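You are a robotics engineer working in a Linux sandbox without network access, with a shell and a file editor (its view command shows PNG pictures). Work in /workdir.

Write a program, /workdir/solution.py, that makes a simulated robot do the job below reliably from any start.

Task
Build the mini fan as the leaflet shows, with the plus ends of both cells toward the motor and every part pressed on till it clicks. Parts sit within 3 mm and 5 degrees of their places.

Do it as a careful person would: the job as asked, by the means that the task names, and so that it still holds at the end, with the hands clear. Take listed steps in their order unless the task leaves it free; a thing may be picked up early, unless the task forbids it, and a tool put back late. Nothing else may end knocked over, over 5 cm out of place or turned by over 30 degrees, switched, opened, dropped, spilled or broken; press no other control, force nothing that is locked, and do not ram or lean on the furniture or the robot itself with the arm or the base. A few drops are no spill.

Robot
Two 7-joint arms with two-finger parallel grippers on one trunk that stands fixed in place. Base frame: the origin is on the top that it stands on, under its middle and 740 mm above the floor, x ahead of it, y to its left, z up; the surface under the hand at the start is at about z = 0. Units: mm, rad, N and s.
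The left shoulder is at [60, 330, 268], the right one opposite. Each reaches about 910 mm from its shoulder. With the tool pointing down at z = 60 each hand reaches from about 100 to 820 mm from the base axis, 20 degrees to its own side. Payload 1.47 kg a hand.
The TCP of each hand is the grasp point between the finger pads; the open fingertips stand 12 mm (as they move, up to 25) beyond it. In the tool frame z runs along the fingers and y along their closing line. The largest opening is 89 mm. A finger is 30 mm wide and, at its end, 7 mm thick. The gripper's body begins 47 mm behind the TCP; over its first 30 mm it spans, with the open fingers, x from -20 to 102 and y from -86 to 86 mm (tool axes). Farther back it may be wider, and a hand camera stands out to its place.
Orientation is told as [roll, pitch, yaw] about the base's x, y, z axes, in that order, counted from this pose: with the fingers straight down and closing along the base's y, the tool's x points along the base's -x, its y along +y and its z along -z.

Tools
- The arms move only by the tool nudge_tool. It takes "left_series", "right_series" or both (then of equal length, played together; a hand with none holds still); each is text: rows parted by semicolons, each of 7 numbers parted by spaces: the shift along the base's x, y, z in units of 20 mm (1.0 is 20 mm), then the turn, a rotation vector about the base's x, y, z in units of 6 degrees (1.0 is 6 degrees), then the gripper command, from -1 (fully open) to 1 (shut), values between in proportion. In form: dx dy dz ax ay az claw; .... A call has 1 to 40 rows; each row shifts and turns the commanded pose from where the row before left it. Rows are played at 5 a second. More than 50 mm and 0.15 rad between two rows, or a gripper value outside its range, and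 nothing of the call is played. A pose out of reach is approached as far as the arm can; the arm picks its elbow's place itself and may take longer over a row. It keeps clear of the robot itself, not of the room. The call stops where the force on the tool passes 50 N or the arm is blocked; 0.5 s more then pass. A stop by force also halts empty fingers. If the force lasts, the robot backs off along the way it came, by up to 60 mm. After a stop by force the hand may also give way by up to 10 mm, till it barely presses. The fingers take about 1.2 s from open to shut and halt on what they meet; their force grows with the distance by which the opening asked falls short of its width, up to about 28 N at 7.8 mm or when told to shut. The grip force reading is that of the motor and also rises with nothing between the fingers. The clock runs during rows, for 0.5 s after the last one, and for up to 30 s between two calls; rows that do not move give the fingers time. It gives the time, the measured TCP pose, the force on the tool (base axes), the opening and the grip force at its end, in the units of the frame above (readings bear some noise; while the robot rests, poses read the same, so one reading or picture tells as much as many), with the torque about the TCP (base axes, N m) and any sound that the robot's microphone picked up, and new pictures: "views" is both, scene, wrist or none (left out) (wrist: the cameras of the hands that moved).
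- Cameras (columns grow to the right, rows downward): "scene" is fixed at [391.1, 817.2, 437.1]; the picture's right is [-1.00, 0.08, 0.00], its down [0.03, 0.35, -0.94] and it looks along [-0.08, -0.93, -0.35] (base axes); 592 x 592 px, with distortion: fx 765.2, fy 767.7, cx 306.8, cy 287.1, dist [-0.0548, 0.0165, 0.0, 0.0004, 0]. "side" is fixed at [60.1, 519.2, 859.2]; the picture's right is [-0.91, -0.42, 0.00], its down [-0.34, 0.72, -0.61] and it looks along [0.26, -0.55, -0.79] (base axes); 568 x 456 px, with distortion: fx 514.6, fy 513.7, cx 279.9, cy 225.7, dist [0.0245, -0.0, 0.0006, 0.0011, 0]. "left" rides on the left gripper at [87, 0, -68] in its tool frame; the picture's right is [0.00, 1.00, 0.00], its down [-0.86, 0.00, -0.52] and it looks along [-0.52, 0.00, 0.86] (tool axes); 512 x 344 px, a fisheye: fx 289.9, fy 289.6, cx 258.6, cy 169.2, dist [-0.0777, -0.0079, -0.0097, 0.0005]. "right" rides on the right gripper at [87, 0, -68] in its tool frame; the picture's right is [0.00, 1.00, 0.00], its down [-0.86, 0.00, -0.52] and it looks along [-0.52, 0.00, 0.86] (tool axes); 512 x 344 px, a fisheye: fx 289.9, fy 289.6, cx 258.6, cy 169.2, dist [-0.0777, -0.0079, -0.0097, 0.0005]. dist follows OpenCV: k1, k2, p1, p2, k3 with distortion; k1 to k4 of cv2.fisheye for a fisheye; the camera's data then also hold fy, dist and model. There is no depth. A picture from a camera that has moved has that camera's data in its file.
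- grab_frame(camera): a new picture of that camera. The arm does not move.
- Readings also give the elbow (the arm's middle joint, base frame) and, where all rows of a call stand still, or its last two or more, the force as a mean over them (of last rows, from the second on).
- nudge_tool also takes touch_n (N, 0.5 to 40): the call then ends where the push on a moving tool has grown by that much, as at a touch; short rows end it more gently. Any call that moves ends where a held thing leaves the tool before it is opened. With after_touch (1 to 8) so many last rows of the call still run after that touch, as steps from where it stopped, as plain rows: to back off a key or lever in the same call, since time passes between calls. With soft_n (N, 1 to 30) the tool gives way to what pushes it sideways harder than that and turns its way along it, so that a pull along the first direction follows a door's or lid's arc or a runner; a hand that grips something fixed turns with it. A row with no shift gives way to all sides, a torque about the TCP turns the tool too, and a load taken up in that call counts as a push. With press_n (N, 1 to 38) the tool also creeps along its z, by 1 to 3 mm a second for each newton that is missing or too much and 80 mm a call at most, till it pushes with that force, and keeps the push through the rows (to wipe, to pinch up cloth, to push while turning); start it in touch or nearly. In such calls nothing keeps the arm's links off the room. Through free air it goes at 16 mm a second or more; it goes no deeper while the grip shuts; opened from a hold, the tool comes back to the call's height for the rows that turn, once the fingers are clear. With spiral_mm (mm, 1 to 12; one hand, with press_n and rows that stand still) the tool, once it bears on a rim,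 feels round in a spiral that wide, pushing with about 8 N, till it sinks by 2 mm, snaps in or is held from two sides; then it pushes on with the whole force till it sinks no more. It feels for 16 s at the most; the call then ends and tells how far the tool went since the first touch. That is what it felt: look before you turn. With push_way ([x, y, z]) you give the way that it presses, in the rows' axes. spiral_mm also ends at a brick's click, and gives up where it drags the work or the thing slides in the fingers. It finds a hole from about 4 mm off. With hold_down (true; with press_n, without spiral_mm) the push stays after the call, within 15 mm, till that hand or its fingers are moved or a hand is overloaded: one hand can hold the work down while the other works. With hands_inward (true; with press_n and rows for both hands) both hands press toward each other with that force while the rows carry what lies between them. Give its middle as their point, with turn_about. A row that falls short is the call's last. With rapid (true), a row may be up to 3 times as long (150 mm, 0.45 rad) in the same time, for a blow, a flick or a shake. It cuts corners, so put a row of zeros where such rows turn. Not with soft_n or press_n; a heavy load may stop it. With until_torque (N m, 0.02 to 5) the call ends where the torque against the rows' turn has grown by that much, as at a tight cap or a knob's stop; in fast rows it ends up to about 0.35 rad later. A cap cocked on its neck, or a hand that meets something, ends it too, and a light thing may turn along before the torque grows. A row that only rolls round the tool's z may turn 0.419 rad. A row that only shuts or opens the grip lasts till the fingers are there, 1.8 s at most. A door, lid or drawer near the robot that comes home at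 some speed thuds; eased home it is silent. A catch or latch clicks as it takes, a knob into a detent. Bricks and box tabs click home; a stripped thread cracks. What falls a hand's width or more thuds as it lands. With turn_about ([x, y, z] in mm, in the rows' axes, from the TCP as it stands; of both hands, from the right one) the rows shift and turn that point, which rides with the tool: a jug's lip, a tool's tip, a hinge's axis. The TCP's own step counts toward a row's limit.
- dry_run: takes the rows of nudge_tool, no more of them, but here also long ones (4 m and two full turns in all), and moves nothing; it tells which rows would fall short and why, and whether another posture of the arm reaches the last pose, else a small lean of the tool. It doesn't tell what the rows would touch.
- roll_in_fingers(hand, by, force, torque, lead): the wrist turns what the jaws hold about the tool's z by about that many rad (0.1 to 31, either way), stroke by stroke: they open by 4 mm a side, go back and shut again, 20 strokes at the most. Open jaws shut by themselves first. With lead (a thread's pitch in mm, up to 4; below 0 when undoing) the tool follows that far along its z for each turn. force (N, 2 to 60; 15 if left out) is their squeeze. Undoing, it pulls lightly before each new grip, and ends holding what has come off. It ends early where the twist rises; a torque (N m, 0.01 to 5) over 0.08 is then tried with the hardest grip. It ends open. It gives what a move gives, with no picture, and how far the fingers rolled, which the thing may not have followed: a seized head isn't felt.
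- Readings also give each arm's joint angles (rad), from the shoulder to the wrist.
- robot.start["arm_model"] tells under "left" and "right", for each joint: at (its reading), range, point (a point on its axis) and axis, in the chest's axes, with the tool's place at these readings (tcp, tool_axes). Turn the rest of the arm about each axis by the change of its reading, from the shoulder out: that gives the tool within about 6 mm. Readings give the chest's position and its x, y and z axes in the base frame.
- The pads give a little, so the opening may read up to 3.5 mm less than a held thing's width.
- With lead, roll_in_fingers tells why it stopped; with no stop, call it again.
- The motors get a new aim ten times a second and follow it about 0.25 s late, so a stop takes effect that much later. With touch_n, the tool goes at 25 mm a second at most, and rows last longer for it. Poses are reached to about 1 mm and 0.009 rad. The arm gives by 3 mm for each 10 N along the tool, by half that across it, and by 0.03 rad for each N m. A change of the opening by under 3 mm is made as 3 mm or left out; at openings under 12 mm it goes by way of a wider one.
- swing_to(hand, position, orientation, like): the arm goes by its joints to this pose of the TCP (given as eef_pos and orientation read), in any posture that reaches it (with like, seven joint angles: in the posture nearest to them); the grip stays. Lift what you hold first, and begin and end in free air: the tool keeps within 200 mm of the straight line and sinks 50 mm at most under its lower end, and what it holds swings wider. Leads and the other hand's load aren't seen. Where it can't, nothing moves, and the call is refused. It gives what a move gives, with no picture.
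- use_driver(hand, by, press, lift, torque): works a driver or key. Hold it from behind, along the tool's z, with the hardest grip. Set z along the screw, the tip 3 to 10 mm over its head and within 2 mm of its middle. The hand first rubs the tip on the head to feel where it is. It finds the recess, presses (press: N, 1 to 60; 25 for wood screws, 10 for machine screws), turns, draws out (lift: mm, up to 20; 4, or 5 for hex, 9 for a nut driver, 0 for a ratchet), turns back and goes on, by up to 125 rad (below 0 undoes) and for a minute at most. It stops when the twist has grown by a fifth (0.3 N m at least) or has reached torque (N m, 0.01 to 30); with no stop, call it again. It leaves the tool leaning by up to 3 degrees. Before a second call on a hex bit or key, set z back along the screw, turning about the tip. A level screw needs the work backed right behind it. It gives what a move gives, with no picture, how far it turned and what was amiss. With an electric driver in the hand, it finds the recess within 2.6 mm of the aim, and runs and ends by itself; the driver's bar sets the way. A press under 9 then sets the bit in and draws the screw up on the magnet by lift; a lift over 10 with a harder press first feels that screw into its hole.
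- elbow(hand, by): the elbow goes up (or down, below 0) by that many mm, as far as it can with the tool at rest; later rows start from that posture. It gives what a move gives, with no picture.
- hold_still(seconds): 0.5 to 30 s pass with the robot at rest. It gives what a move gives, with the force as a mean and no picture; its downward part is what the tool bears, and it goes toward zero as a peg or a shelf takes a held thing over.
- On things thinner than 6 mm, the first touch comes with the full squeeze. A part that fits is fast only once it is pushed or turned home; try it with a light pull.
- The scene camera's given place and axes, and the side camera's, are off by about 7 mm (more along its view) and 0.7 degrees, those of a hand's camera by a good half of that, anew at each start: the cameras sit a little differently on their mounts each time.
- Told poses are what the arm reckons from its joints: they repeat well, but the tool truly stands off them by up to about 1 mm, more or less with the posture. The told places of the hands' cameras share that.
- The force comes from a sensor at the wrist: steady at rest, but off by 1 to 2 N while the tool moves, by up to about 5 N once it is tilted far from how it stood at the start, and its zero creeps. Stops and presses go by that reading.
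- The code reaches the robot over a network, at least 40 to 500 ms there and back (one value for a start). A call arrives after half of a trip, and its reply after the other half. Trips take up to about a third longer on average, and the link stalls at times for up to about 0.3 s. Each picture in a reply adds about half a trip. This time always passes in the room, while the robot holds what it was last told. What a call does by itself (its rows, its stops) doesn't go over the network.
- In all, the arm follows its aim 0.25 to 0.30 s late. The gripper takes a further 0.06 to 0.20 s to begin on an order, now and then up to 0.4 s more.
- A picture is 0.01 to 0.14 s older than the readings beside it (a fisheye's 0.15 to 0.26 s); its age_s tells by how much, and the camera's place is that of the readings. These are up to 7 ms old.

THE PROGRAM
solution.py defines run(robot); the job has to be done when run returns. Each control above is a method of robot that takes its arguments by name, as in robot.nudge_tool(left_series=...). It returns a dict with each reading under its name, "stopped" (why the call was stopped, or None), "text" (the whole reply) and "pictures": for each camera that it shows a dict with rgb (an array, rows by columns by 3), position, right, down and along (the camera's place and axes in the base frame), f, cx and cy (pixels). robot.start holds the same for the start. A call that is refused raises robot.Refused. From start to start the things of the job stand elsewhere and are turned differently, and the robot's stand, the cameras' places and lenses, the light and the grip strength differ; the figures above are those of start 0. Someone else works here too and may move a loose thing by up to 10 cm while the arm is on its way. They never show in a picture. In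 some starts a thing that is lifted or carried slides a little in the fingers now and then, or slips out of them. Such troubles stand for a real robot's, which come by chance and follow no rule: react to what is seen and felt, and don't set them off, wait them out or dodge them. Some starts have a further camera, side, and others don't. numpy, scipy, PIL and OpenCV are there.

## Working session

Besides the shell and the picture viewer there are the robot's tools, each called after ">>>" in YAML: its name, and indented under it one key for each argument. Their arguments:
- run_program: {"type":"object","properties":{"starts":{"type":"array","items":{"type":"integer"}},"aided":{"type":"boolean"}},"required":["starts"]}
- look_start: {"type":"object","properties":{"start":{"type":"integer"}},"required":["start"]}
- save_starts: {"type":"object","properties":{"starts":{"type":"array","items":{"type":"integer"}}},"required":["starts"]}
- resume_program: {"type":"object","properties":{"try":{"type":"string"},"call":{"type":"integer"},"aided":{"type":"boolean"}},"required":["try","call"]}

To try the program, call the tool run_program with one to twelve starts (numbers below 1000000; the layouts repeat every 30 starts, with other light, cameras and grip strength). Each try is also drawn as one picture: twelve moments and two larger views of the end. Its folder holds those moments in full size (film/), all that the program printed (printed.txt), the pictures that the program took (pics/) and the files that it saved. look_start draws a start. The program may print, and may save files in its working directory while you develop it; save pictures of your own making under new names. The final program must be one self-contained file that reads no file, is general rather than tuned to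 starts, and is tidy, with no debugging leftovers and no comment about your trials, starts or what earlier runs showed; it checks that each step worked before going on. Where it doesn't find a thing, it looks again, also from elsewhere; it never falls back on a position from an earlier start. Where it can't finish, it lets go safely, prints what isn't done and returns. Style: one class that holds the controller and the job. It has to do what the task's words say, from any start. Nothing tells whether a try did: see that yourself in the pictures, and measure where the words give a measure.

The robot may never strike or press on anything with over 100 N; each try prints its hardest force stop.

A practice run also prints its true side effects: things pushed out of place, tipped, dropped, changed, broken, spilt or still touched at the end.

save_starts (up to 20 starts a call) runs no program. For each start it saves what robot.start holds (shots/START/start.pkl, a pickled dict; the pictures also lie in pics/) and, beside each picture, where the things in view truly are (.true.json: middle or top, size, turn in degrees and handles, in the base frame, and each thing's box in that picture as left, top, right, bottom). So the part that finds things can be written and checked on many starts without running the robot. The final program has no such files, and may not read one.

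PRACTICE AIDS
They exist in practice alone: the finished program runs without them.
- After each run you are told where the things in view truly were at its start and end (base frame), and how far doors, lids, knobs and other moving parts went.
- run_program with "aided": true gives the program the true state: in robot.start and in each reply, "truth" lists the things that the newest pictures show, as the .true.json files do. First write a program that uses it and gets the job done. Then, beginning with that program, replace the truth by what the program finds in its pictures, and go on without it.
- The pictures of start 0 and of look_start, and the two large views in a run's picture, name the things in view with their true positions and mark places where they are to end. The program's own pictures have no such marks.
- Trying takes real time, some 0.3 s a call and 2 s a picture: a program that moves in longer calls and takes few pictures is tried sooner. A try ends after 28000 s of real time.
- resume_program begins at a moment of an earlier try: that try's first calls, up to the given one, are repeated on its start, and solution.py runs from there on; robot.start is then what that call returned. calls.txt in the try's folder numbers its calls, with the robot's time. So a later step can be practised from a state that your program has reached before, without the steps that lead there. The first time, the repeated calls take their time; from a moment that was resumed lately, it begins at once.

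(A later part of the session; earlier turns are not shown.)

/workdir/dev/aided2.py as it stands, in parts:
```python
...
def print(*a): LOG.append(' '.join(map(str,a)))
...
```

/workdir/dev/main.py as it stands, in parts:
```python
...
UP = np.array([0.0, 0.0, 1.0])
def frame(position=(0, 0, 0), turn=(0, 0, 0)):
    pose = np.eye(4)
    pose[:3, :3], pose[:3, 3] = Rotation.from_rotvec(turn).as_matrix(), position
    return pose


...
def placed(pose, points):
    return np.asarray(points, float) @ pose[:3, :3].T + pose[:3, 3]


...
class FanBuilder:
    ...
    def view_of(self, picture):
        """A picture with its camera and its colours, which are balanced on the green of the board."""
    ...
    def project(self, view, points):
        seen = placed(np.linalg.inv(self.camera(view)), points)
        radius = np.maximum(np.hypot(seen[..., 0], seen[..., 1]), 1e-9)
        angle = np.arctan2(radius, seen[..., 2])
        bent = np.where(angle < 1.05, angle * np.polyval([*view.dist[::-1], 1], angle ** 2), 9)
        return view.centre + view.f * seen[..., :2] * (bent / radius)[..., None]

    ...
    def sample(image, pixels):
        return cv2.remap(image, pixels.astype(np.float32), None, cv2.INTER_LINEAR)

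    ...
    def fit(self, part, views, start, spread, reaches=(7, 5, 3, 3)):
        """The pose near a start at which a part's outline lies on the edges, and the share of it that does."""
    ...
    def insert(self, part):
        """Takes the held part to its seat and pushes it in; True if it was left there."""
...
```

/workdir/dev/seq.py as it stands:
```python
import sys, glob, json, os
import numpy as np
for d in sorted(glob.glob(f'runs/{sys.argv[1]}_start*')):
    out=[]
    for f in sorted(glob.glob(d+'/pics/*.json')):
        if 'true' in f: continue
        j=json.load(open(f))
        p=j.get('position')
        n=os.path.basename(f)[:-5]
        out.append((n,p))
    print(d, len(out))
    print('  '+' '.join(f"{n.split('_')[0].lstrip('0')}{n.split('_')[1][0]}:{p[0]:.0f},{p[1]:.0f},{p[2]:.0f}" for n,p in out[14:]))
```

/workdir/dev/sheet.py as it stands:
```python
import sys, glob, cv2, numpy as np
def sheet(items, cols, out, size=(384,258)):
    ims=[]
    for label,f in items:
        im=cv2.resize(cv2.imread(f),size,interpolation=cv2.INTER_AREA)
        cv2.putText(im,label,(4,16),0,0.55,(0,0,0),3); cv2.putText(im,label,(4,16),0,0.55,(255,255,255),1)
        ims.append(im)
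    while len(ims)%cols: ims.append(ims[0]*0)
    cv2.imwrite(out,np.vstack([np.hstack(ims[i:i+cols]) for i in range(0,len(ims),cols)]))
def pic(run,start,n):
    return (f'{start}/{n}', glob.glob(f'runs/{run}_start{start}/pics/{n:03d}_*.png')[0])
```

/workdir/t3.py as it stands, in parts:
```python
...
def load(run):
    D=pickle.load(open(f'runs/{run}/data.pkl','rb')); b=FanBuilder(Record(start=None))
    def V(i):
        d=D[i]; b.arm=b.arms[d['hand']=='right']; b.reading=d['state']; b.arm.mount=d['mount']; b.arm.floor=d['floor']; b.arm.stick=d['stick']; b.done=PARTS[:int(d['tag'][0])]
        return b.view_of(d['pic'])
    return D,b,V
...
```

>>> run_program:
  starts: [124,125,126,127,128,129,130,131,132,133,134,135]

```text
start 124: the program ran to its end; ended at 640 s after 481 calls; force stops 0; side effects: none; picture: runs/039_start124/film.png
truly, at the start (base frame, mm): fan motor middle [230.0, -195.0, 42.0], turned -90.0 degrees; guard dish middle [235.0, -270.0, 31.0], turned -90.0 degrees; fan propeller middle [320.0, -190.0, 41.0], turned -90.0 degrees; guard cage middle [335.0, -270.0, 36.0], turned -90.0 degrees; blue cell middle [215.0, 180.0, 32.0], turned -90.0 degrees; blue cell middle [265.0, 180.0, 32.0], turned -90.0 degrees; battery cover middle [370.0, 180.0, 35.0], turned -90.0 degrees; mini fan leaflet middle [568.0, -94.0, 133.0], turned -87.0 degrees; fan stick middle [308.0, -5.0, 38.0], turned -90.0 degrees; mini fan board middle [300.0, -25.0, 21.0], turned -90.0 degrees
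truly, at the end (base frame, mm): fan motor middle [303.0, -86.0, 45.0], turned -90.0 degrees; guard dish middle [303.0, -86.0, 47.0], turned -90.0 degrees; fan propeller middle [303.0, -86.0, 61.0], turned -90.0 degrees; guard cage middle [303.0, -86.0, 60.0], turned -89.0 degrees; blue cell middle [-42.0, 177.0, 7.0], turned -90.0 degrees; blue cell middle [310.0, 2.0, 44.0], turned -90.0 degrees; battery cover middle [370.0, 180.0, 35.0], turned -90.0 degrees
Stopped: the second cell was not found. Not fitted: second cell, cover

start 125: the program ran to its end; ended at 486 s after 449 calls; force stops 0; side effects: none; picture: runs/039_start125/film.png
truly, at the start (base frame, mm): fan motor middle [280.0, -195.0, 42.0], turned -90.0 degrees; guard dish middle [285.0, -270.0, 31.0], turned -90.0 degrees; fan propeller middle [370.0, -190.0, 41.0], turned -90.0 degrees; guard cage middle [385.0, -270.0, 36.0], turned -90.0 degrees; blue cell middle [265.0, 180.0, 32.0], turned -90.0 degrees; blue cell middle [315.0, 180.0, 32.0], turned -90.0 degrees; battery cover middle [420.0, 180.0, 35.0], turned -90.0 degrees; mini fan leaflet middle [626.0, -18.0, 133.0], turned -90.0 degrees; fan stick middle [358.0, -5.0, 38.0], turned -90.0 degrees; mini fan board middle [350.0, -25.0, 21.0], turned -90.0 degrees
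truly, at the end (base frame, mm): fan motor middle [352.0, -87.0, 45.0], turned -90.0 degrees; guard dish middle [352.0, -87.0, 47.0], turned -91.0 degrees; fan propeller middle [352.0, -87.0, 61.0], turned -90.0 degrees; guard cage middle [352.0, -87.0, 60.0], turned -90.0 degrees; blue cell middle [360.0, 1.0, 45.0], turned -90.0 degrees; blue cell middle [360.0, 57.0, 44.0], turned -90.0 degrees; battery cover middle [360.0, 29.0, 45.0], turned -90.0 degrees
The fan is built: all seven parts have clicked.

start 126: the program ran to its end; ended at 632 s after 480 calls; force stops 0; side effects: none; picture: runs/039_start126/film.png
truly, at the start (base frame, mm): fan motor middle [280.0, -145.0, 42.0], turned -90.0 degrees; guard dish middle [285.0, -220.0, 31.0], turned -90.0 degrees; fan propeller middle [370.0, -140.0, 41.0], turned -90.0 degrees; guard cage middle [385.0, -220.0, 36.0], turned -90.0 degrees; blue cell middle [265.0, 230.0, 32.0], turned -90.0 degrees; blue cell middle [315.0, 230.0, 32.0], turned -90.0 degrees; battery cover middle [420.0, 230.0, 35.0], turned -90.0 degrees; fan stick middle [357.0, 45.0, 38.0], turned -90.0 degrees; mini fan board middle [350.0, 25.0, 21.0], turned -90.0 degrees; mini fan leaflet middle [615.0, 11.0, 133.0], turned -92.0 degrees
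truly, at the end (base frame, mm): fan motor middle [352.0, -36.0, 45.0], turned -91.0 degrees; guard dish middle [352.0, -36.0, 47.0], turned -91.0 degrees; fan propeller middle [352.0, -36.0, 61.0], turned -95.0 degrees; guard cage middle [352.0, -36.0, 60.0], turned -90.0 degrees; blue cell middle [360.0, 108.0, 45.0], turned -90.0 degrees; blue cell middle [360.0, 52.0, 45.0], turned -90.0 degrees; battery cover middle [360.0, 80.0, 45.0], turned -90.0 degrees
The fan is built: all seven parts have clicked.

start 127: the program ran to its end; ended at 472 s after 400 calls; force stops 0; side effects: none; picture: runs/039_start127/film.png
truly, at the start (base frame, mm): fan motor middle [280.0, -145.0, 42.0], turned -90.0 degrees; guard dish middle [285.0, -220.0, 31.0], turned -90.0 degrees; fan propeller middle [370.0, -140.0, 41.0], turned -90.0 degrees; guard cage middle [385.0, -220.0, 36.0], turned -90.0 degrees; blue cell middle [265.0, 230.0, 32.0], turned -90.0 degrees; blue cell middle [315.0, 230.0, 32.0], turned -90.0 degrees; battery cover middle [420.0, 230.0, 35.0], turned -90.0 degrees; fan stick middle [357.0, 45.0, 38.0], turned -90.0 degrees; mini fan board middle [350.0, 25.0, 21.0], turned -90.0 degrees; mini fan leaflet middle [630.0, 54.0, 133.0], turned -88.0 degrees
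truly, at the end (base frame, mm): fan motor middle [353.0, -37.0, 45.0], turned -90.0 degrees; guard dish middle [353.0, -37.0, 47.0], turned -89.0 degrees; fan propeller middle [353.0, -37.0, 61.0], turned -90.0 degrees; guard cage middle [353.0, -37.0, 60.0], turned -90.0 degrees; blue cell middle [361.0, 51.0, 44.0], turned -90.0 degrees; blue cell middle [360.0, 107.0, 45.0], turned -90.0 degrees; battery cover middle [360.0, 79.0, 45.0], turned -90.0 degrees
The fan is built: all seven parts have clicked.

start 128: the program ran to its end; ended at 491 s after 455 calls; force stops 0; side effects: none; picture: runs/039_start128/film.png
truly, at the start (base frame, mm): fan motor middle [230.0, -95.0, 42.0], turned -90.0 degrees; guard dish middle [235.0, -170.0, 31.0], turned -90.0 degrees; fan propeller middle [320.0, -90.0, 41.0], turned -90.0 degrees; guard cage middle [335.0, -170.0, 36.0], turned -90.0 degrees; blue cell middle [215.0, 280.0, 32.0], turned -90.0 degrees; blue cell middle [265.0, 280.0, 32.0], turned -90.0 degrees; battery cover middle [370.0, 280.0, 35.0], turned -90.0 degrees; mini fan leaflet middle [581.0, 119.0, 133.0], turned -90.0 degrees; fan stick middle [307.0, 95.0, 38.0], turned -90.0 degrees; mini fan board middle [300.0, 75.0, 21.0], turned -90.0 degrees
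truly, at the end (base frame, mm): fan motor middle [303.0, 14.0, 45.0], turned -90.0 degrees; guard dish middle [303.0, 14.0, 47.0], turned -90.0 degrees; fan propeller middle [303.0, 14.0, 61.0], turned -90.0 degrees; guard cage middle [303.0, 14.0, 60.0], turned -93.0 degrees; blue cell middle [311.0, 102.0, 45.0], turned -90.0 degrees; blue cell middle [311.0, 158.0, 44.0], turned -90.0 degrees; battery cover middle [311.0, 130.0, 45.0], turned -90.0 degrees
The fan is built: all seven parts have clicked.

start 129: the program ran to its end; ended at 543 s after 431 calls; force stops 0; side effects: none; picture: runs/039_start129/film.png
truly, at the start (base frame, mm): fan motor middle [280.0, -145.0, 42.0], turned -90.0 degrees; guard dish middle [285.0, -220.0, 31.0], turned -90.0 degrees; fan propeller middle [370.0, -140.0, 41.0], turned -90.0 degrees; guard cage middle [385.0, -220.0, 36.0], turned -90.0 degrees; blue cell middle [265.0, 230.0, 32.0], turned -90.0 degrees; blue cell middle [315.0, 230.0, 32.0], turned -90.0 degrees; battery cover middle [420.0, 230.0, 35.0], turned -90.0 degrees; fan stick middle [357.0, 45.0, 38.0], turned -90.0 degrees; mini fan board middle [350.0, 25.0, 21.0], turned -90.0 degrees; mini fan leaflet middle [628.0, 94.0, 133.0], turned -91.0 degrees
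truly, at the end (base frame, mm): fan motor middle [353.0, -37.0, 45.0], turned -90.0 degrees; guard dish middle [353.0, -37.0, 47.0], turned -90.0 degrees; fan propeller middle [353.0, -37.0, 61.0], turned -90.0 degrees; guard cage middle [353.0, -37.0, 60.0], turned -90.0 degrees; blue cell middle [360.0, 51.0, 44.0], turned -90.0 degrees; blue cell middle [360.0, 107.0, 45.0], turned -89.0 degrees; battery cover middle [360.0, 79.0, 45.0], turned -90.0 degrees
The fan is built: all seven parts have clicked.

start 130: the program ran to its end; ended at 670 s after 531 calls; force stops 0; side effects: none; picture: runs/039_start130/film.png
truly, at the start (base frame, mm): fan motor middle [280.0, -195.0, 42.0], turned -90.0 degrees; guard dish middle [285.0, -270.0, 31.0], turned -90.0 degrees; fan propeller middle [370.0, -190.0, 41.0], turned -90.0 degrees; guard cage middle [385.0, -270.0, 36.0], turned -90.0 degrees; blue cell middle [265.0, 180.0, 32.0], turned -90.0 degrees; blue cell middle [315.0, 180.0, 32.0], turned -90.0 degrees; battery cover middle [420.0, 180.0, 35.0], turned -90.0 degrees; mini fan leaflet middle [618.0, -61.0, 133.0], turned -88.0 degrees; fan stick middle [358.0, -5.0, 38.0], turned -90.0 degrees; mini fan board middle [350.0, -25.0, 21.0], turned -90.0 degrees
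truly, at the end (base frame, mm): fan motor middle [353.0, -86.0, 45.0], turned -90.0 degrees; guard dish middle [353.0, -86.0, 47.0], turned -91.0 degrees; fan propeller middle [353.0, -86.0, 61.0], turned -83.0 degrees; guard cage middle [353.0, -86.0, 60.0], turned -90.0 degrees; blue cell middle [360.0, 2.0, 45.0], turned -91.0 degrees; blue cell middle [361.0, 58.0, 45.0], turned -91.0 degrees; battery cover middle [360.0, 30.0, 45.0], turned -90.0 degrees
The fan is built: all seven parts have clicked.

start 131: the program ran to its end; ended at 572 s after 460 calls; force stops 0; side effects: none; picture: runs/039_start131/film.png
truly, at the start (base frame, mm): fan motor middle [280.0, -145.0, 42.0], turned -90.0 degrees; guard dish middle [285.0, -220.0, 31.0], turned -90.0 degrees; fan propeller middle [370.0, -140.0, 41.0], turned -90.0 degrees; guard cage middle [385.0, -220.0, 36.0], turned -90.0 degrees; blue cell middle [265.0, 230.0, 32.0], turned -90.0 degrees; blue cell middle [315.0, 230.0, 32.0], turned -90.0 degrees; battery cover middle [420.0, 230.0, 35.0], turned -90.0 degrees; fan stick middle [357.0, 45.0, 38.0], turned -90.0 degrees; mini fan board middle [350.0, 25.0, 21.0], turned -90.0 degrees; mini fan leaflet middle [613.0, 21.0, 133.0], turned -91.0 degrees
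truly, at the end (base frame, mm): fan motor middle [352.0, -36.0, 45.0], turned -89.0 degrees; guard dish middle [352.0, -36.0, 47.0], turned -90.0 degrees; fan propeller middle [352.0, -36.0, 61.0], turned -89.0 degrees; guard cage middle [352.0, -36.0, 60.0], turned -90.0 degrees; blue cell middle [359.0, 108.0, 45.0], turned -90.0 degrees; blue cell middle [359.0, 52.0, 45.0], turned -90.0 degrees; battery cover middle [359.0, 80.0, 45.0], turned -90.0 degrees
The fan is built: all seven parts have clicked.

start 132: the program ran to its end; ended at 982 s after 618 calls; force stops 0; side effects: none; picture: runs/039_start132/film.png
truly, at the start (base frame, mm): fan motor middle [280.0, -145.0, 42.0], turned -90.0 degrees; guard dish middle [285.0, -220.0, 31.0], turned -90.0 degrees; fan propeller middle [370.0, -140.0, 41.0], turned -90.0 degrees; guard cage middle [385.0, -220.0, 36.0], turned -90.0 degrees; blue cell middle [265.0, 230.0, 32.0], turned -90.0 degrees; blue cell middle [315.0, 230.0, 32.0], turned -90.0 degrees; battery cover middle [420.0, 230.0, 35.0], turned -90.0 degrees; fan stick middle [357.0, 45.0, 38.0], turned -90.0 degrees; mini fan board middle [350.0, 25.0, 21.0], turned -90.0 degrees; mini fan leaflet middle [625.0, 76.0, 133.0], turned -89.0 degrees
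truly, at the end (base frame, mm): fan motor middle [352.0, -37.0, 45.0], turned -91.0 degrees; guard dish middle [352.0, -37.0, 47.0], turned -90.0 degrees; fan propeller middle [352.0, -37.0, 61.0], turned -90.0 degrees; guard cage middle [352.0, -37.0, 60.0], turned -91.0 degrees; blue cell middle [265.0, 214.0, 32.0], turned -90.0 degrees; blue cell middle [315.0, 226.0, 32.0], turned -89.0 degrees; battery cover middle [465.0, 175.0, 35.0], turned -91.0 degrees
Stopped: the first cell did not click home. Not fitted: first cell, second cell, cover

start 133: the program ran to its end; ended at 459 s after 416 calls; force stops 0; side effects: none; picture: runs/039_start133/film.png
truly, at the start (base frame, mm): fan motor middle [230.0, -145.0, 42.0], turned -90.0 degrees; guard dish middle [235.0, -220.0, 31.0], turned -90.0 degrees; fan propeller middle [320.0, -140.0, 41.0], turned -90.0 degrees; guard cage middle [335.0, -220.0, 36.0], turned -90.0 degrees; blue cell middle [215.0, 230.0, 32.0], turned -90.0 degrees; blue cell middle [265.0, 230.0, 32.0], turned -90.0 degrees; battery cover middle [370.0, 230.0, 35.0], turned -90.0 degrees; mini fan leaflet middle [572.0, 36.0, 133.0], turned -89.0 degrees; fan stick middle [307.0, 45.0, 38.0], turned -90.0 degrees; mini fan board middle [300.0, 25.0, 21.0], turned -90.0 degrees
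truly, at the end (base frame, mm): fan motor middle [302.0, -37.0, 45.0], turned -90.0 degrees; guard dish middle [302.0, -37.0, 47.0], turned -90.0 degrees; fan propeller middle [302.0, -37.0, 61.0], turned -90.0 degrees; guard cage middle [302.0, -37.0, 60.0], turned -90.0 degrees; blue cell middle [310.0, 51.0, 45.0], turned -91.0 degrees; blue cell middle [310.0, 107.0, 44.0], turned -90.0 degrees; battery cover middle [310.0, 79.0, 45.0], turned -90.0 degrees
The fan is built: all seven parts have clicked.

start 134: the program ran to its end; ended at 505 s after 435 calls; force stops 0; side effects: none; picture: runs/039_start134/film.png
truly, at the start (base frame, mm): fan motor middle [280.0, -145.0, 42.0], turned -90.0 degrees; guard dish middle [285.0, -220.0, 31.0], turned -90.0 degrees; fan propeller middle [370.0, -140.0, 41.0], turned -90.0 degrees; guard cage middle [385.0, -220.0, 36.0], turned -90.0 degrees; blue cell middle [265.0, 230.0, 32.0], turned -90.0 degrees; blue cell middle [315.0, 230.0, 32.0], turned -90.0 degrees; battery cover middle [420.0, 230.0, 35.0], turned -90.0 degrees; mini fan leaflet middle [619.0, 40.0, 133.0], turned -91.0 degrees; fan stick middle [357.0, 45.0, 38.0], turned -90.0 degrees; mini fan board middle [350.0, 25.0, 21.0], turned -90.0 degrees
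truly, at the end (base frame, mm): fan motor middle [352.0, -36.0, 45.0], turned -89.0 degrees; guard dish middle [352.0, -36.0, 47.0], turned -90.0 degrees; fan propeller middle [352.0, -36.0, 61.0], turned -89.0 degrees; guard cage middle [352.0, -36.0, 60.0], turned -90.0 degrees; blue cell middle [360.0, 108.0, 44.0], turned -91.0 degrees; blue cell middle [360.0, 52.0, 44.0], turned -90.0 degrees; battery cover middle [360.0, 80.0, 45.0], turned -90.0 degrees
The fan is built: all seven parts have clicked.

start 135: the program ran to its end; ended at 626 s after 465 calls; force stops 0; side effects: none; picture: runs/039_start135/film.png
truly, at the start (base frame, mm): fan motor middle [230.0, -95.0, 42.0], turned -90.0 degrees; guard dish middle [235.0, -170.0, 31.0], turned -90.0 degrees; fan propeller middle [320.0, -90.0, 41.0], turned -90.0 degrees; guard cage middle [335.0, -170.0, 36.0], turned -90.0 degrees; blue cell middle [215.0, 280.0, 32.0], turned -90.0 degrees; blue cell middle [265.0, 280.0, 32.0], turned -90.0 degrees; battery cover middle [370.0, 280.0, 35.0], turned -90.0 degrees; mini fan leaflet middle [566.0, 85.0, 133.0], turned -89.0 degrees; fan stick middle [307.0, 95.0, 38.0], turned -90.0 degrees; mini fan board middle [300.0, 75.0, 21.0], turned -90.0 degrees
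truly, at the end (base frame, mm): fan motor middle [303.0, 14.0, 45.0], turned -90.0 degrees; guard dish middle [303.0, 14.0, 47.0], turned -90.0 degrees; fan propeller middle [303.0, 14.0, 61.0], turned -90.0 degrees; guard cage middle [303.0, 14.0, 60.0], turned -89.0 degrees; blue cell middle [310.0, 158.0, 45.0], turned -89.0 degrees; blue cell middle [310.0, 102.0, 45.0], turned -89.0 degrees; battery cover middle [310.0, 130.0, 45.0], turned -89.0 degrees
The fan is built: all seven parts have clicked.
```

```bash
cd /workdir && python dev/seq.py 039 > seq39.txt; grep -A1 -E "start(124|132|130|126)" seq39.txt | cut -c1-2600
```

```text
runs/039_start124 88
  89r:380,29,140 93r:310,96,140 97r:238,29,140 100r:278,29,183 105r:272,-142,213 108r:242,-97,168 116r:230,-108,135 120r:229,-108,134 129r:183,-60,367 133r:272,-100,213 136r:271,-44,168 142r:272,-46,135 145r:272,-45,135 150r:302,1,169 181r:310,53,198 185r:295,-233,213 188r:281,-167,168 196r:234,-184,117 199r:234,-184,117 208r:184,-59,368 212r:293,-209,213 215r:275,-151,168 223r:257,-167,117 226r:257,-167,117 230r:302,0,162 244r:301,-2,140 262r:308,53,198 267r:322,-158,213 270r:320,-103,168 275r:319,-103,128 278r:319,-103,128 283r:301,0,167 305r:310,53,198 309r:336,-235,213 313r:335,-184,168 319r:336,-183,117 322r:335,-183,116 331r:183,-60,368 334r:327,-218,214 337r:326,-166,168 342r:328,-166,116 346r:328,-166,117 350r:301,0,169 370r:308,53,199 377l:184,60,368 383l:312,-71,198 387l:278,155,213 390l:267,102,169 395l:268,96,122 398l:267,95,122 403l:312,-84,158 428l:312,-72,199 432l:279,157,213 437l:185,60,368 440l:268,133,213 443l:236,87,168 451l:217,94,121 454l:217,94,123 461l:185,61,368 465l:185,61,368 470l:185,220,368 474l:214,-79,368 478l:184,61,368 482l:184,221,368 486l:214,-79,368 490l:335,61,368 495l:417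,61,368 501r:183,-60,368 506r:309,130,198 511r:183,-60,368 516r:183,-220,367 520r:214,80,368 524r:333,-60,368 528r:416,-60,368
--
runs/039_start126 72
  90r:432,78,139 94r:360,145,140 98r:288,79,140 101r:329,79,183 106r:280,-114,212 109r:281,-59,169 117r:281,-58,135 121r:280,-58,135 125r:353,50,170 156r:359,102,198 160r:288,-187,212 164r:285,-134,169 169r:285,-133,117 173r:285,-133,117 182r:183,-60,367 185r:305,-136,213 188r:306,-80,168 196r:288,-83,116 200r:287,-83,117 204r:354,50,162 217r:354,47,140 234r:360,101,198 239r:372,-111,213 242r:370,-54,168 249r:371,-54,128 252r:372,-54,128 256r:352,50,167 277r:359,101,198 281r:384,-188,212 284r:384,-134,168 289r:386,-134,116 293r:386,-134,116 297r:352,50,168 320r:359,102,198 328l:184,61,368 333l:360,-20,198 337l:317,209,213 341l:316,154,168 348l:314,146,121 351l:314,146,122 355l:361,-33,156 382l:360,-20,198 403l:361,-20,197 407l:317,211,213 412l:184,62,368 415l:292,208,213 419l:276,150,169 424l:265,146,122 427l:265,146,122 431l:360,24,157 457l:360,11,198 479l:360,11,199 483l:423,175,213 486l:421,149,169 494l:421,146,124 497l:421,146,124 501l:360,-4,159 527l:360,-5,197
--
runs/039_start130 80
  99l:433,48,140 103l:334,-21,140 107l:297,53,140 110l:335,43,183 116l:214,-81,368 138l:355,-15,188 142l:387,23,184 145l:433,27,140 149l:360,-40,140 152l:289,27,141 156l:329,28,183 164r:183,-60,367 184r:360,72,189 187r:391,27,183 191r:433,29,140 194r:361,95,140 198r:290,30,140 201r:329,29,183 205r:280,-162,213 208r:281,-107,168 214r:281,-108,135 217r:281,-108,135 222r:353,0,170 252r:361,53,198 256r:294,-236,213 259r:287,-182,169 265r:286,-182,117 268r:286,-182,117 272r:353,2,162 285r:355,-2,140 303r:361,54,198 307r:372,-158,213 310r:372,-104,169 317r:372,-103,128 320r:372,-103,128 324r:353,1,165 348r:361,54,198 353r:384,-236,213 356r:386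,-184,168 361r:387,-183,117 364r:387,-183,117 369r:352,1,169 387r:361,53,198 395l:184,59,367 400l:361,-74,198 404l:278,152,213 408l:267,100,169 413l:266,91,122 416l:266,91,122 420l:359,-88,156 446l:361,-75,198 468l:362,-75,198 472l:277,151,213 478l:184,59,367 481l:316,155,213 484l:316,99,168 490l:316,92,121 493l:316,92,121 497l:360,-31,156 521l:362,-44,198 525l:438,23,213 528l:435,1,168 536l:436,-4,124 539l:436,-4,124 543l:361,-60,159 578l:362,-60,198
--
runs/039_start132 124
  86r:431,80,141 90r:360,147,141 94r:290,81,141 97r:329,80,184 102r:281,-112,214 106r:282,-56,169 114r:280,-56,136 117r:280,-56,136 122r:353,52,171 148r:360,104,198 153r:288,-185,213 156r:286,-132,168 162r:287,-132,117 165r:287,-132,116 170r:352,52,162 182r:366,48,139 200r:361,103,199 205r:372,-107,213 208r:372,-53,168 214r:372,-52,128 217r:372,-53,128 222r:352,52,166 244r:360,105,199 249r:387,-185,214 252r:387,-132,168 259r:387,-132,116 263r:387,-132,116 267r:351,52,169 288r:360,106,198 296l:184,59,368 301l:359,-25,210 306l:292,207,225 309l:273,145,181 314l:263,141,133 317l:263,141,133 326l:183,59,368 329l:316,206,225 332l:314,148,180 340l:314,137,133 343l:314,137,133 352l:183,59,368 355l:315,206,226 358l:314,149,180 363l:314,133,134 366l:314,133,134 375l:183,59,367 378l:314,206,225 381l:314,148,180 387l:399,227,132 390l:400,227,132 398l:183,59,367 401l:316,204,225 405l:314,147,180 410l:396,226,131 413l:396,226,131 422l:183,59,368 425l:314,206,225 428l:315,150,180 434l:314,143,134 437l:314,143,134 446l:183,59,368 449l:291,200,225 452l:272,145,180 458l:349,228,132 461l:350,228,132 470l:183,59,367 473l:287,184,225 476l:267,132,180 481l:263,116,134 484l:263,116,134 493l:183,59,368 496l:287,183,225 499l:266,132,180 504l:350,211,132 507l:350,211,132 516l:183,59,367 519l:315,206,225 522l:314,150,179 527l:400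,231,131 530l:400,231,131 539l:183,59,368 542l:315,199,225 545l:314,143,180 550l:397,223,131 553l:397,223,131 562l:183,60,368 565l:315,200,226 568l:315,142,180 574l:314,123,133 577l:314,123,133 586l:183,59,368 589l:287,183,225 592l:267,132,180 598l:263,119,134 601l:263,119,134 609l:183,59,368 612l:315,199,225 616l:314,143,180 621l:400,222,132 624l:400,222,132 632l:183,59,367 635l:315,199,225 638l:314,143,180 644l:315,146,134 647l:315,146,134 655l:183,59,368 658l:315,199,225 661l:315,144,180 666l:396,223,131 669l:396,223,131
```

View /workdir/runs/039_start132/film.png

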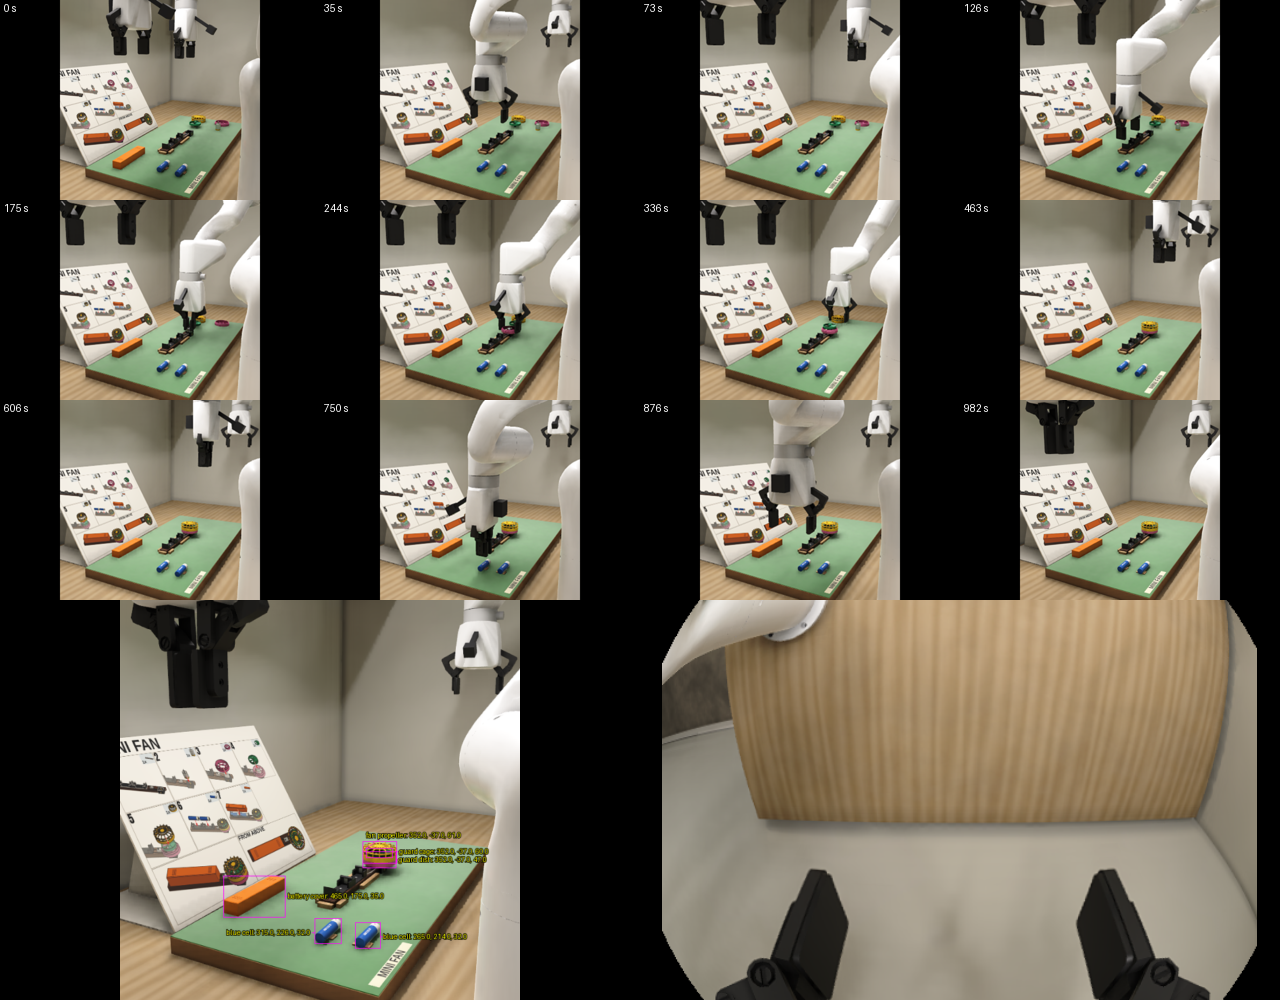

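```bash
cd /workdir && sed -n 1,60p runs/039_start132/calls.txt | tr '\n' ';'; ls runs/039_start132/pics/*.png | head -14 | xargs -n1 basename | tr '\n' ' '; echo; ls runs/039_start130/pics/*.png | head -28 | xargs -n1 basename | tr '\n' ' '; python - <<'EOF'
import sys,glob,os; sys.path.insert(0,'dev')
from sheet import *
fs=[f for f in sorted(glob.glob('runs/039_start132/pics/*_left.png'))][1:5]
items=[('132/'+os.path.basename(f)[:3],f) for f in fs]+[('132 35s','runs/039_start132/film/01_35s.png'),pic('039',132,317)]
fs=[f for f in sorted(glob.glob('runs/039_start130/pics/*_left.png'))]
items+=[('130/'+os.path.basename(f)[:3],f) for f in (fs[1],fs[2],fs[4],fs[8],fs[9],fs[11])]
sheet(items,3,'m1.png',(512,344))
EOF
```

```text
1 1.4 s nudge_tool;2 4.6 s swing_to;3 6.1 s nudge_tool;4 8.7 s swing_to;5 11.6 s swing_to;6 12.7 s nudge_tool;7 14.1 s hold_still;8 14.5 s grab_frame;9 17.4 s swing_to;10 19.3 s nudge_tool;11 21.3 s nudge_tool;12 23.5 s nudge_tool;13 24.6 s nudge_tool;14 25.8 s nudge_tool;15 27.0 s nudge_tool;16 28.1 s nudge_tool;17 29.2 s nudge_tool;18 31.4 s nudge_tool;19 33.5 s nudge_tool;20 35.3 s nudge_tool;21 36.7 s hold_still;22 37.1 s grab_frame;23 41.4 s nudge_tool;24 42.8 s hold_still;25 43.2 s grab_frame;26 45.3 s nudge_tool;27 46.7 s hold_still;28 47.1 s grab_frame;29 51.5 s nudge_tool;30 52.9 s hold_still;31 53.2 s grab_frame;32 57.6 s nudge_tool;33 59.0 s hold_still;34 59.4 s grab_frame;35 61.5 s nudge_tool;36 63.0 s hold_still;37 63.4 s grab_frame;38 65.6 s nudge_tool;39 67.9 s nudge_tool;40 70.4 s swing_to;41 73.2 s swing_to;42 74.3 s nudge_tool;43 75.7 s hold_still;44 76.1 s grab_frame;45 79.3 s swing_to;46 81.3 s nudge_tool;47 83.2 s nudge_tool;48 86.0 s nudge_tool;49 87.1 s nudge_tool;50 88.3 s nudge_tool;51 89.4 s nudge_tool;52 90.6 s nudge_tool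;53 91.7 s nudge_tool;54 92.9 s nudge_tool;55 94.0 s nudge_tool;56 95.2 s nudge_tool;57 96.3 s nudge_tool;58 98.5 s nudge_tool;59 100.5 s nudge_tool;60 102.2 s nudge_tool;000_left.png 000_right.png 000_scene.png 000_side.png 010_left.png 028_left.png 032_left.png 036_left.png 040_left.png 044_left.png 047_left.png 056_right.png 078_right.png 083_right.png 
000_left.png 000_right.png 000_scene.png 000_side.png 010_left.png 026_left.png 030_left.png 033_left.png 037_left.png 041_left.png 044_left.png 050_left.png 092_left.png 096_left.png 099_left.png 103_left.png 107_left.png 110_left.png 116_left.png 138_left.png 142_left.png 145_left.png 149_left.png 152_left.png 156_left.png 164_right.png 184_right.png 187_right.png 
```

View /workdir/m1.png

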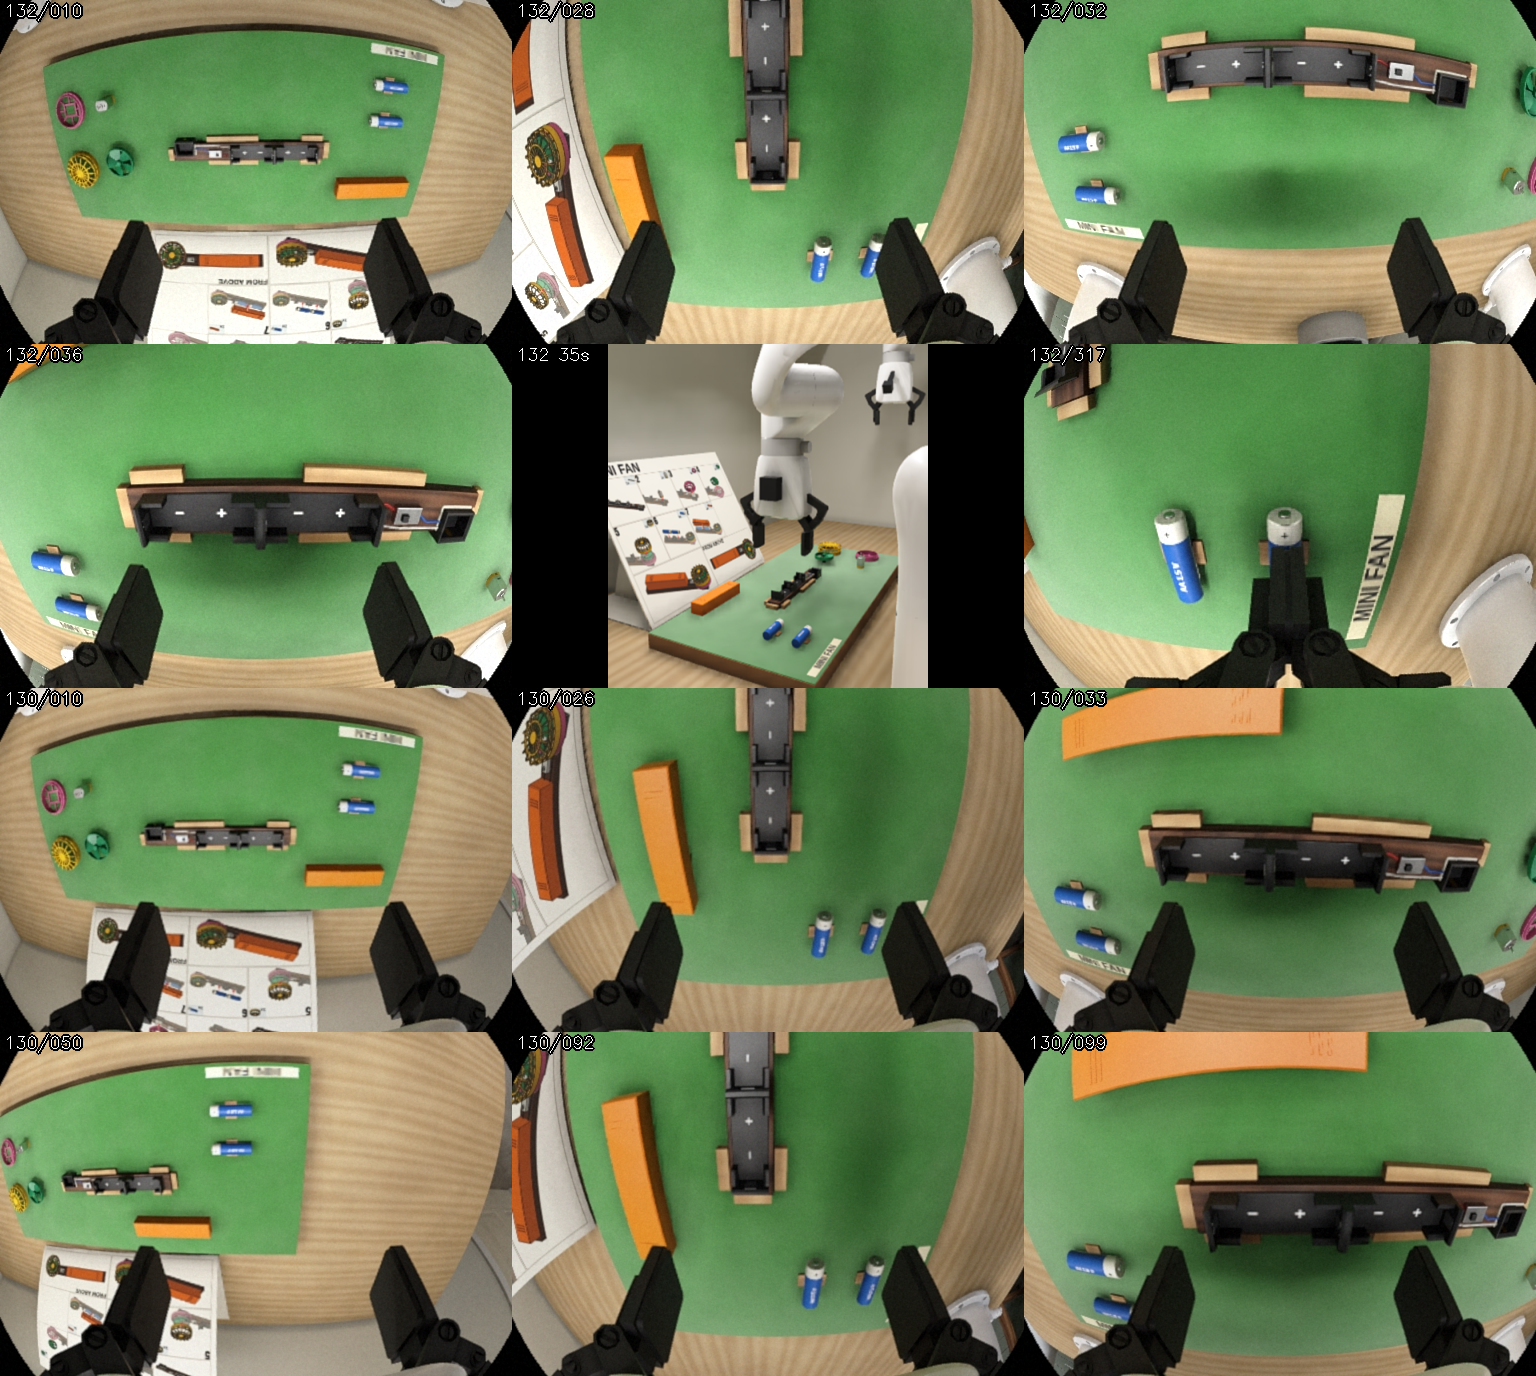

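```bash
cd /workdir && sed -n 395,412p runs/039_start124/calls.txt | tr '\n' ';'; ls runs/039_start124/film; python - <<'EOF'
import sys,glob,os; sys.path.insert(0,'dev')
from sheet import *
items=[pic('039',124,n) for n in (451,454,461,495,528)]+[('scene','runs/039_start124/pics/000_scene.png')]
sheet(items,3,'m1.png',(512,344))
EOF
ls runs/039_start124/pics | head -8
```

```text
395 517.6 s grab_frame;396 519.6 s nudge_tool;397 520.8 s hold_still;398 521.0 s grab_frame;399 521.6 s dry_run;400 523.8 s nudge_tool;401 527.0 s nudge_tool;402 528.0 s nudge_tool;403 529.0 s nudge_tool;404 530.2 s hold_still;405 530.4 s grab_frame;406 532.2 s nudge_tool;407 533.4 s hold_still;408 533.6 s grab_frame;409 535.2 s nudge_tool;410 536.8 s nudge_tool;411 538.6 s nudge_tool;412 541.0 s swing_to;00_0s.png
01_22s.png
02_63s.png
03_85s.png
04_111s.png
05_158s.png
06_199s.png
07_276s.png
08_342s.png
09_424s.png
10_583s.png
11_640s.png
000_left.json
000_left.png
000_right.json
000_right.png
000_scene.json
000_scene.png
000_side.json
000_side.png
```

View /workdir/m1.png

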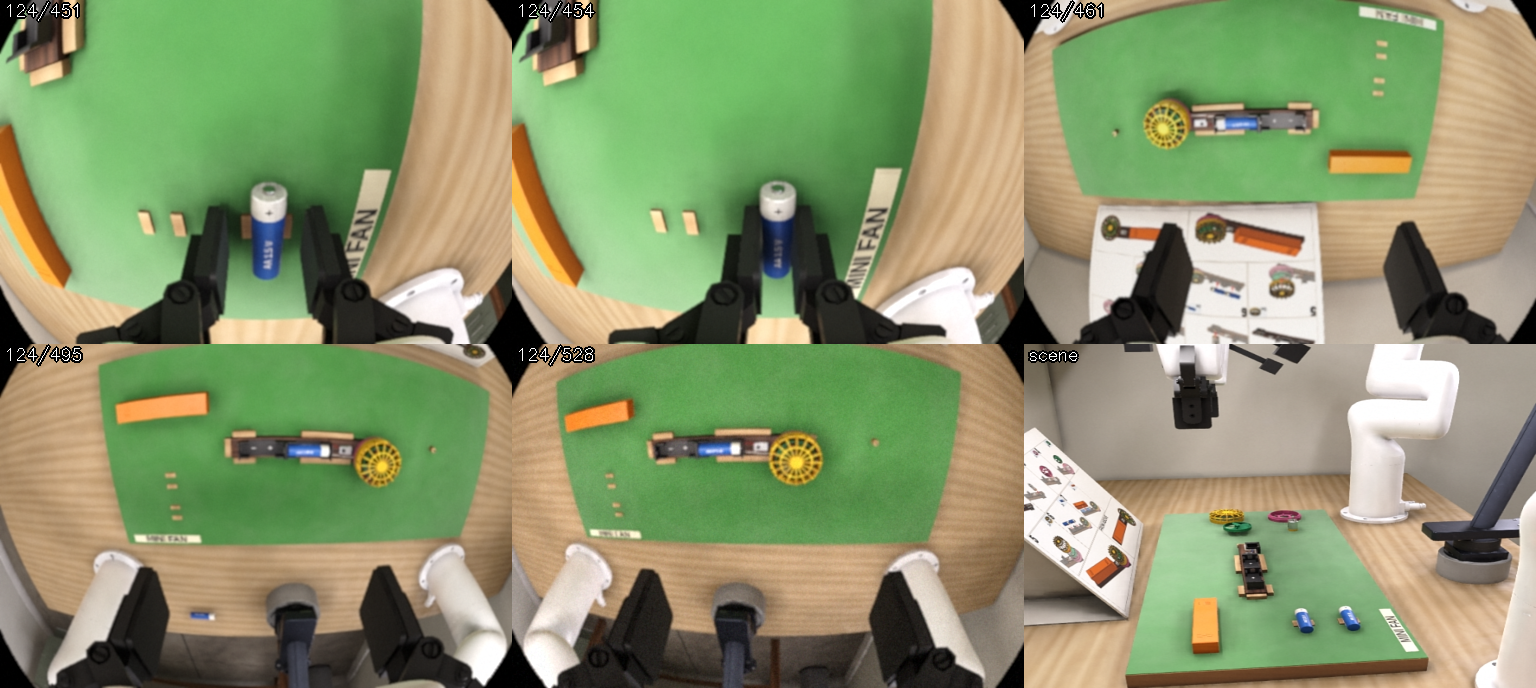

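View /workdir/start0/pics/000_side.png

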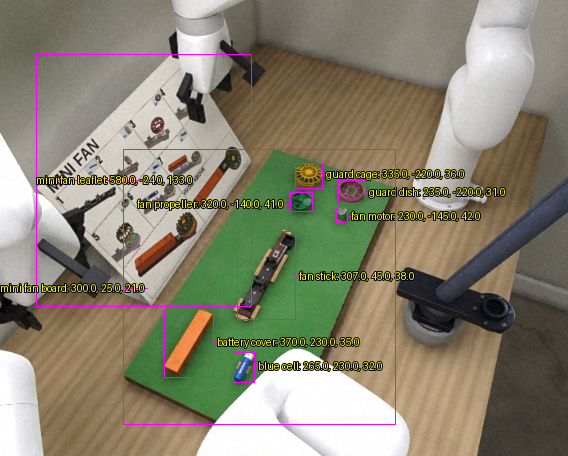

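```bash
cd /workdir && cat > dev/spk2.py <<'EOF'
import sys, glob, json, os, cv2, numpy as np, math
sys.path.insert(0,'dev')
from main import *
from sheet import sheet
class Rob: start={}
b=FanBuilder(Rob())
def view(f):
    j=json.load(open(f[:-4]+'.json')); j['rgb']=cv2.imread(f)[...,::-1].copy()
    b.reading={'right_eef_pos':[0,0,0],'right_orientation':[0,0,0]}; b.arm=b.arms[1]
    return b.view_of(j), j
truth={103:1,106:-3,107:1,108:1,112:-1,114:1,116:-1,119:1,123:1,126:-5,130:7,131:1,134:1}
tiles=[]
for d in sorted(glob.glob('runs/03[679]_start*')):
    fs=sorted(glob.glob(d+'/pics/*_right.png')); z=[json.load(open(f[:-4]+'.json'))['position'][2] for f in fs]
    ks=[k for k in range(2,len(fs)) if 126<z[k-1]<130.5 and 126<z[k-2]<130.5 and 160<z[k]<172]
    if not ks: continue
    f=fs[ks[-1]]; v,j=view(f)
    hand=v.told@np.linalg.inv(np.array([[0,.857,.516,-87],[1,0,0,0],[0,.516,-.857,68],[0,0,0,1.]]))
    start=frame(hand[:3,3]-[0,0,22+1.8],-math.pi/2*UP)
    pose,share=b.fit(PROPELLER,[v],start,(6,6,6,.04,.04,.1),(24,16,10,7,5,3,3))
    res=[]
    for r,top,img in ((12,4,v.masks['teal']*100),(16,4,v.masks['teal']*100),(12,4,v.rgb[...,0]),(12,4,v.rgb[...,2]),(16,4,v.rgb[...,2])):
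        angle=np.linspace(0,math.tau,128,endpoint=False)
        hub=frame(placed(pose,top*UP),-math.pi/2*UP)
        s=b.sample(img,b.project(v,placed(hub,r*np.c_[np.cos(angle),np.sin(angle),0*angle][None])))
        F=np.abs(np.fft.rfft(s,axis=1))[:,3:9].max(0)
        w=(s@np.exp(5j*angle))[0]
        res.append('n%d %5.1f a%2.0f'%(F.argmax()+3,math.degrees(np.angle(w))/5,abs(w)/64))
    s=int(d[-3:])
    if s in truth or s%3==0: print(s,'%3d'%truth.get(s,0),'%.2f'%share,' | '.join(res))
    if s in (100,106,126,130):
        c=b.project(v,placed(pose,[0,0,4])).astype(int)
        cv2.imwrite(f'/tmp/p{s}.png',cv2.imread(f)[c[1]-80:c[1]+60,c[0]-80:c[0]+80]); tiles.append((str(s),f'/tmp/p{s}.png'))
sheet(tiles,4,'m1.png',(320,280))
EOF
python dev/spk2.py
```

```text
102   0 0.97 n5  -0.8 a30 | n5  -0.1 a36 | n5  30.3 a12 | n7  16.9 a 6 | n5  26.8 a 9
103   1 0.97 n5  -0.3 a31 | n5   1.1 a37 | n5  31.5 a14 | n6  18.5 a 5 | n5  26.7 a 8
105   0 0.97 n5  -0.3 a31 | n5   0.6 a36 | n5  31.9 a13 | n7  20.5 a 4 | n5  27.9 a 8
106  -3 0.93 n5  -4.8 a32 | n5  -2.8 a38 | n5  30.1 a23 | n5  26.0 a11 | n5  28.9 a16
107   1 0.99 n5  -0.8 a30 | n5  -0.1 a36 | n5  32.2 a 9 | n7  18.8 a 4 | n5  27.6 a 7
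108   1 0.99 n5  -1.0 a30 | n5   0.6 a38 | n5  33.6 a 9 | n4   9.6 a 3 | n4  25.4 a 5
111   0 0.92 n5  -2.0 a30 | n5  -0.2 a37 | n5  32.2 a 9 | n7  17.7 a 3 | n5  26.5 a 7
112  -1 1.00 n5  -0.6 a30 | n5   0.9 a37 | n5  30.7 a15 | n5  20.9 a 7 | n5  28.3 a10
114   1 0.97 n5  -0.8 a31 | n5   0.0 a35 | n5  31.8 a12 | n5  23.5 a 5 | n5  27.6 a 8
116  -1 0.98 n5  -1.3 a29 | n5  -0.1 a36 | n5  30.2 a14 | n5  16.8 a 7 | n5  25.4 a11
117   0 0.97 n5  -1.4 a31 | n5  -0.4 a37 | n5  29.9 a 9 | n7  15.2 a 4 | n5  26.8 a 7
119   1 0.95 n5  -2.1 a31 | n5  -1.0 a37 | n5  31.1 a16 | n5  22.2 a 7 | n5  25.1 a10
120   0 0.98 n5  -0.3 a30 | n5   1.2 a36 | n5  31.5 a15 | n7  20.1 a 5 | n5  27.1 a 7
123   1 0.90 n5  -0.8 a32 | n5  -0.6 a37 | n5  33.1 a24 | n5  28.2 a 9 | n5  29.6 a17
126  -5 0.96 n5  -6.0 a32 | n5  -5.0 a37 | n5  28.2 a26 | n5  23.7 a12 | n5  25.7 a14
129   0 0.99 n5  -1.0 a29 | n5   0.7 a37 | n5  30.5 a14 | n5  20.5 a 7 | n5  28.1 a11
130   7 0.96 n5   2.7 a27 | n5   4.5 a36 | n4 -35.3 a 9 | n4  14.6 a 4 | n4  30.8 a 3
131   1 0.94 n5   0.1 a31 | n5   0.5 a36 | n5  33.5 a16 | n7  26.7 a 6 | n5  30.2 a12
132   0 0.97 n5  -1.1 a33 | n5  -0.4 a37 | n5  31.8 a17 | n7  23.1 a 6 | n5  30.0 a12
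134   1 0.98 n5  -0.7 a30 | n5   0.2 a38 | n5  31.7 a17 | n7  23.1 a 6 | n5  31.6 a11
135   0 0.99 n5  -0.8 a30 | n5  -0.1 a37 | n5  30.5 a16 | n5  18.9 a 8 | n5  27.6 a13
```

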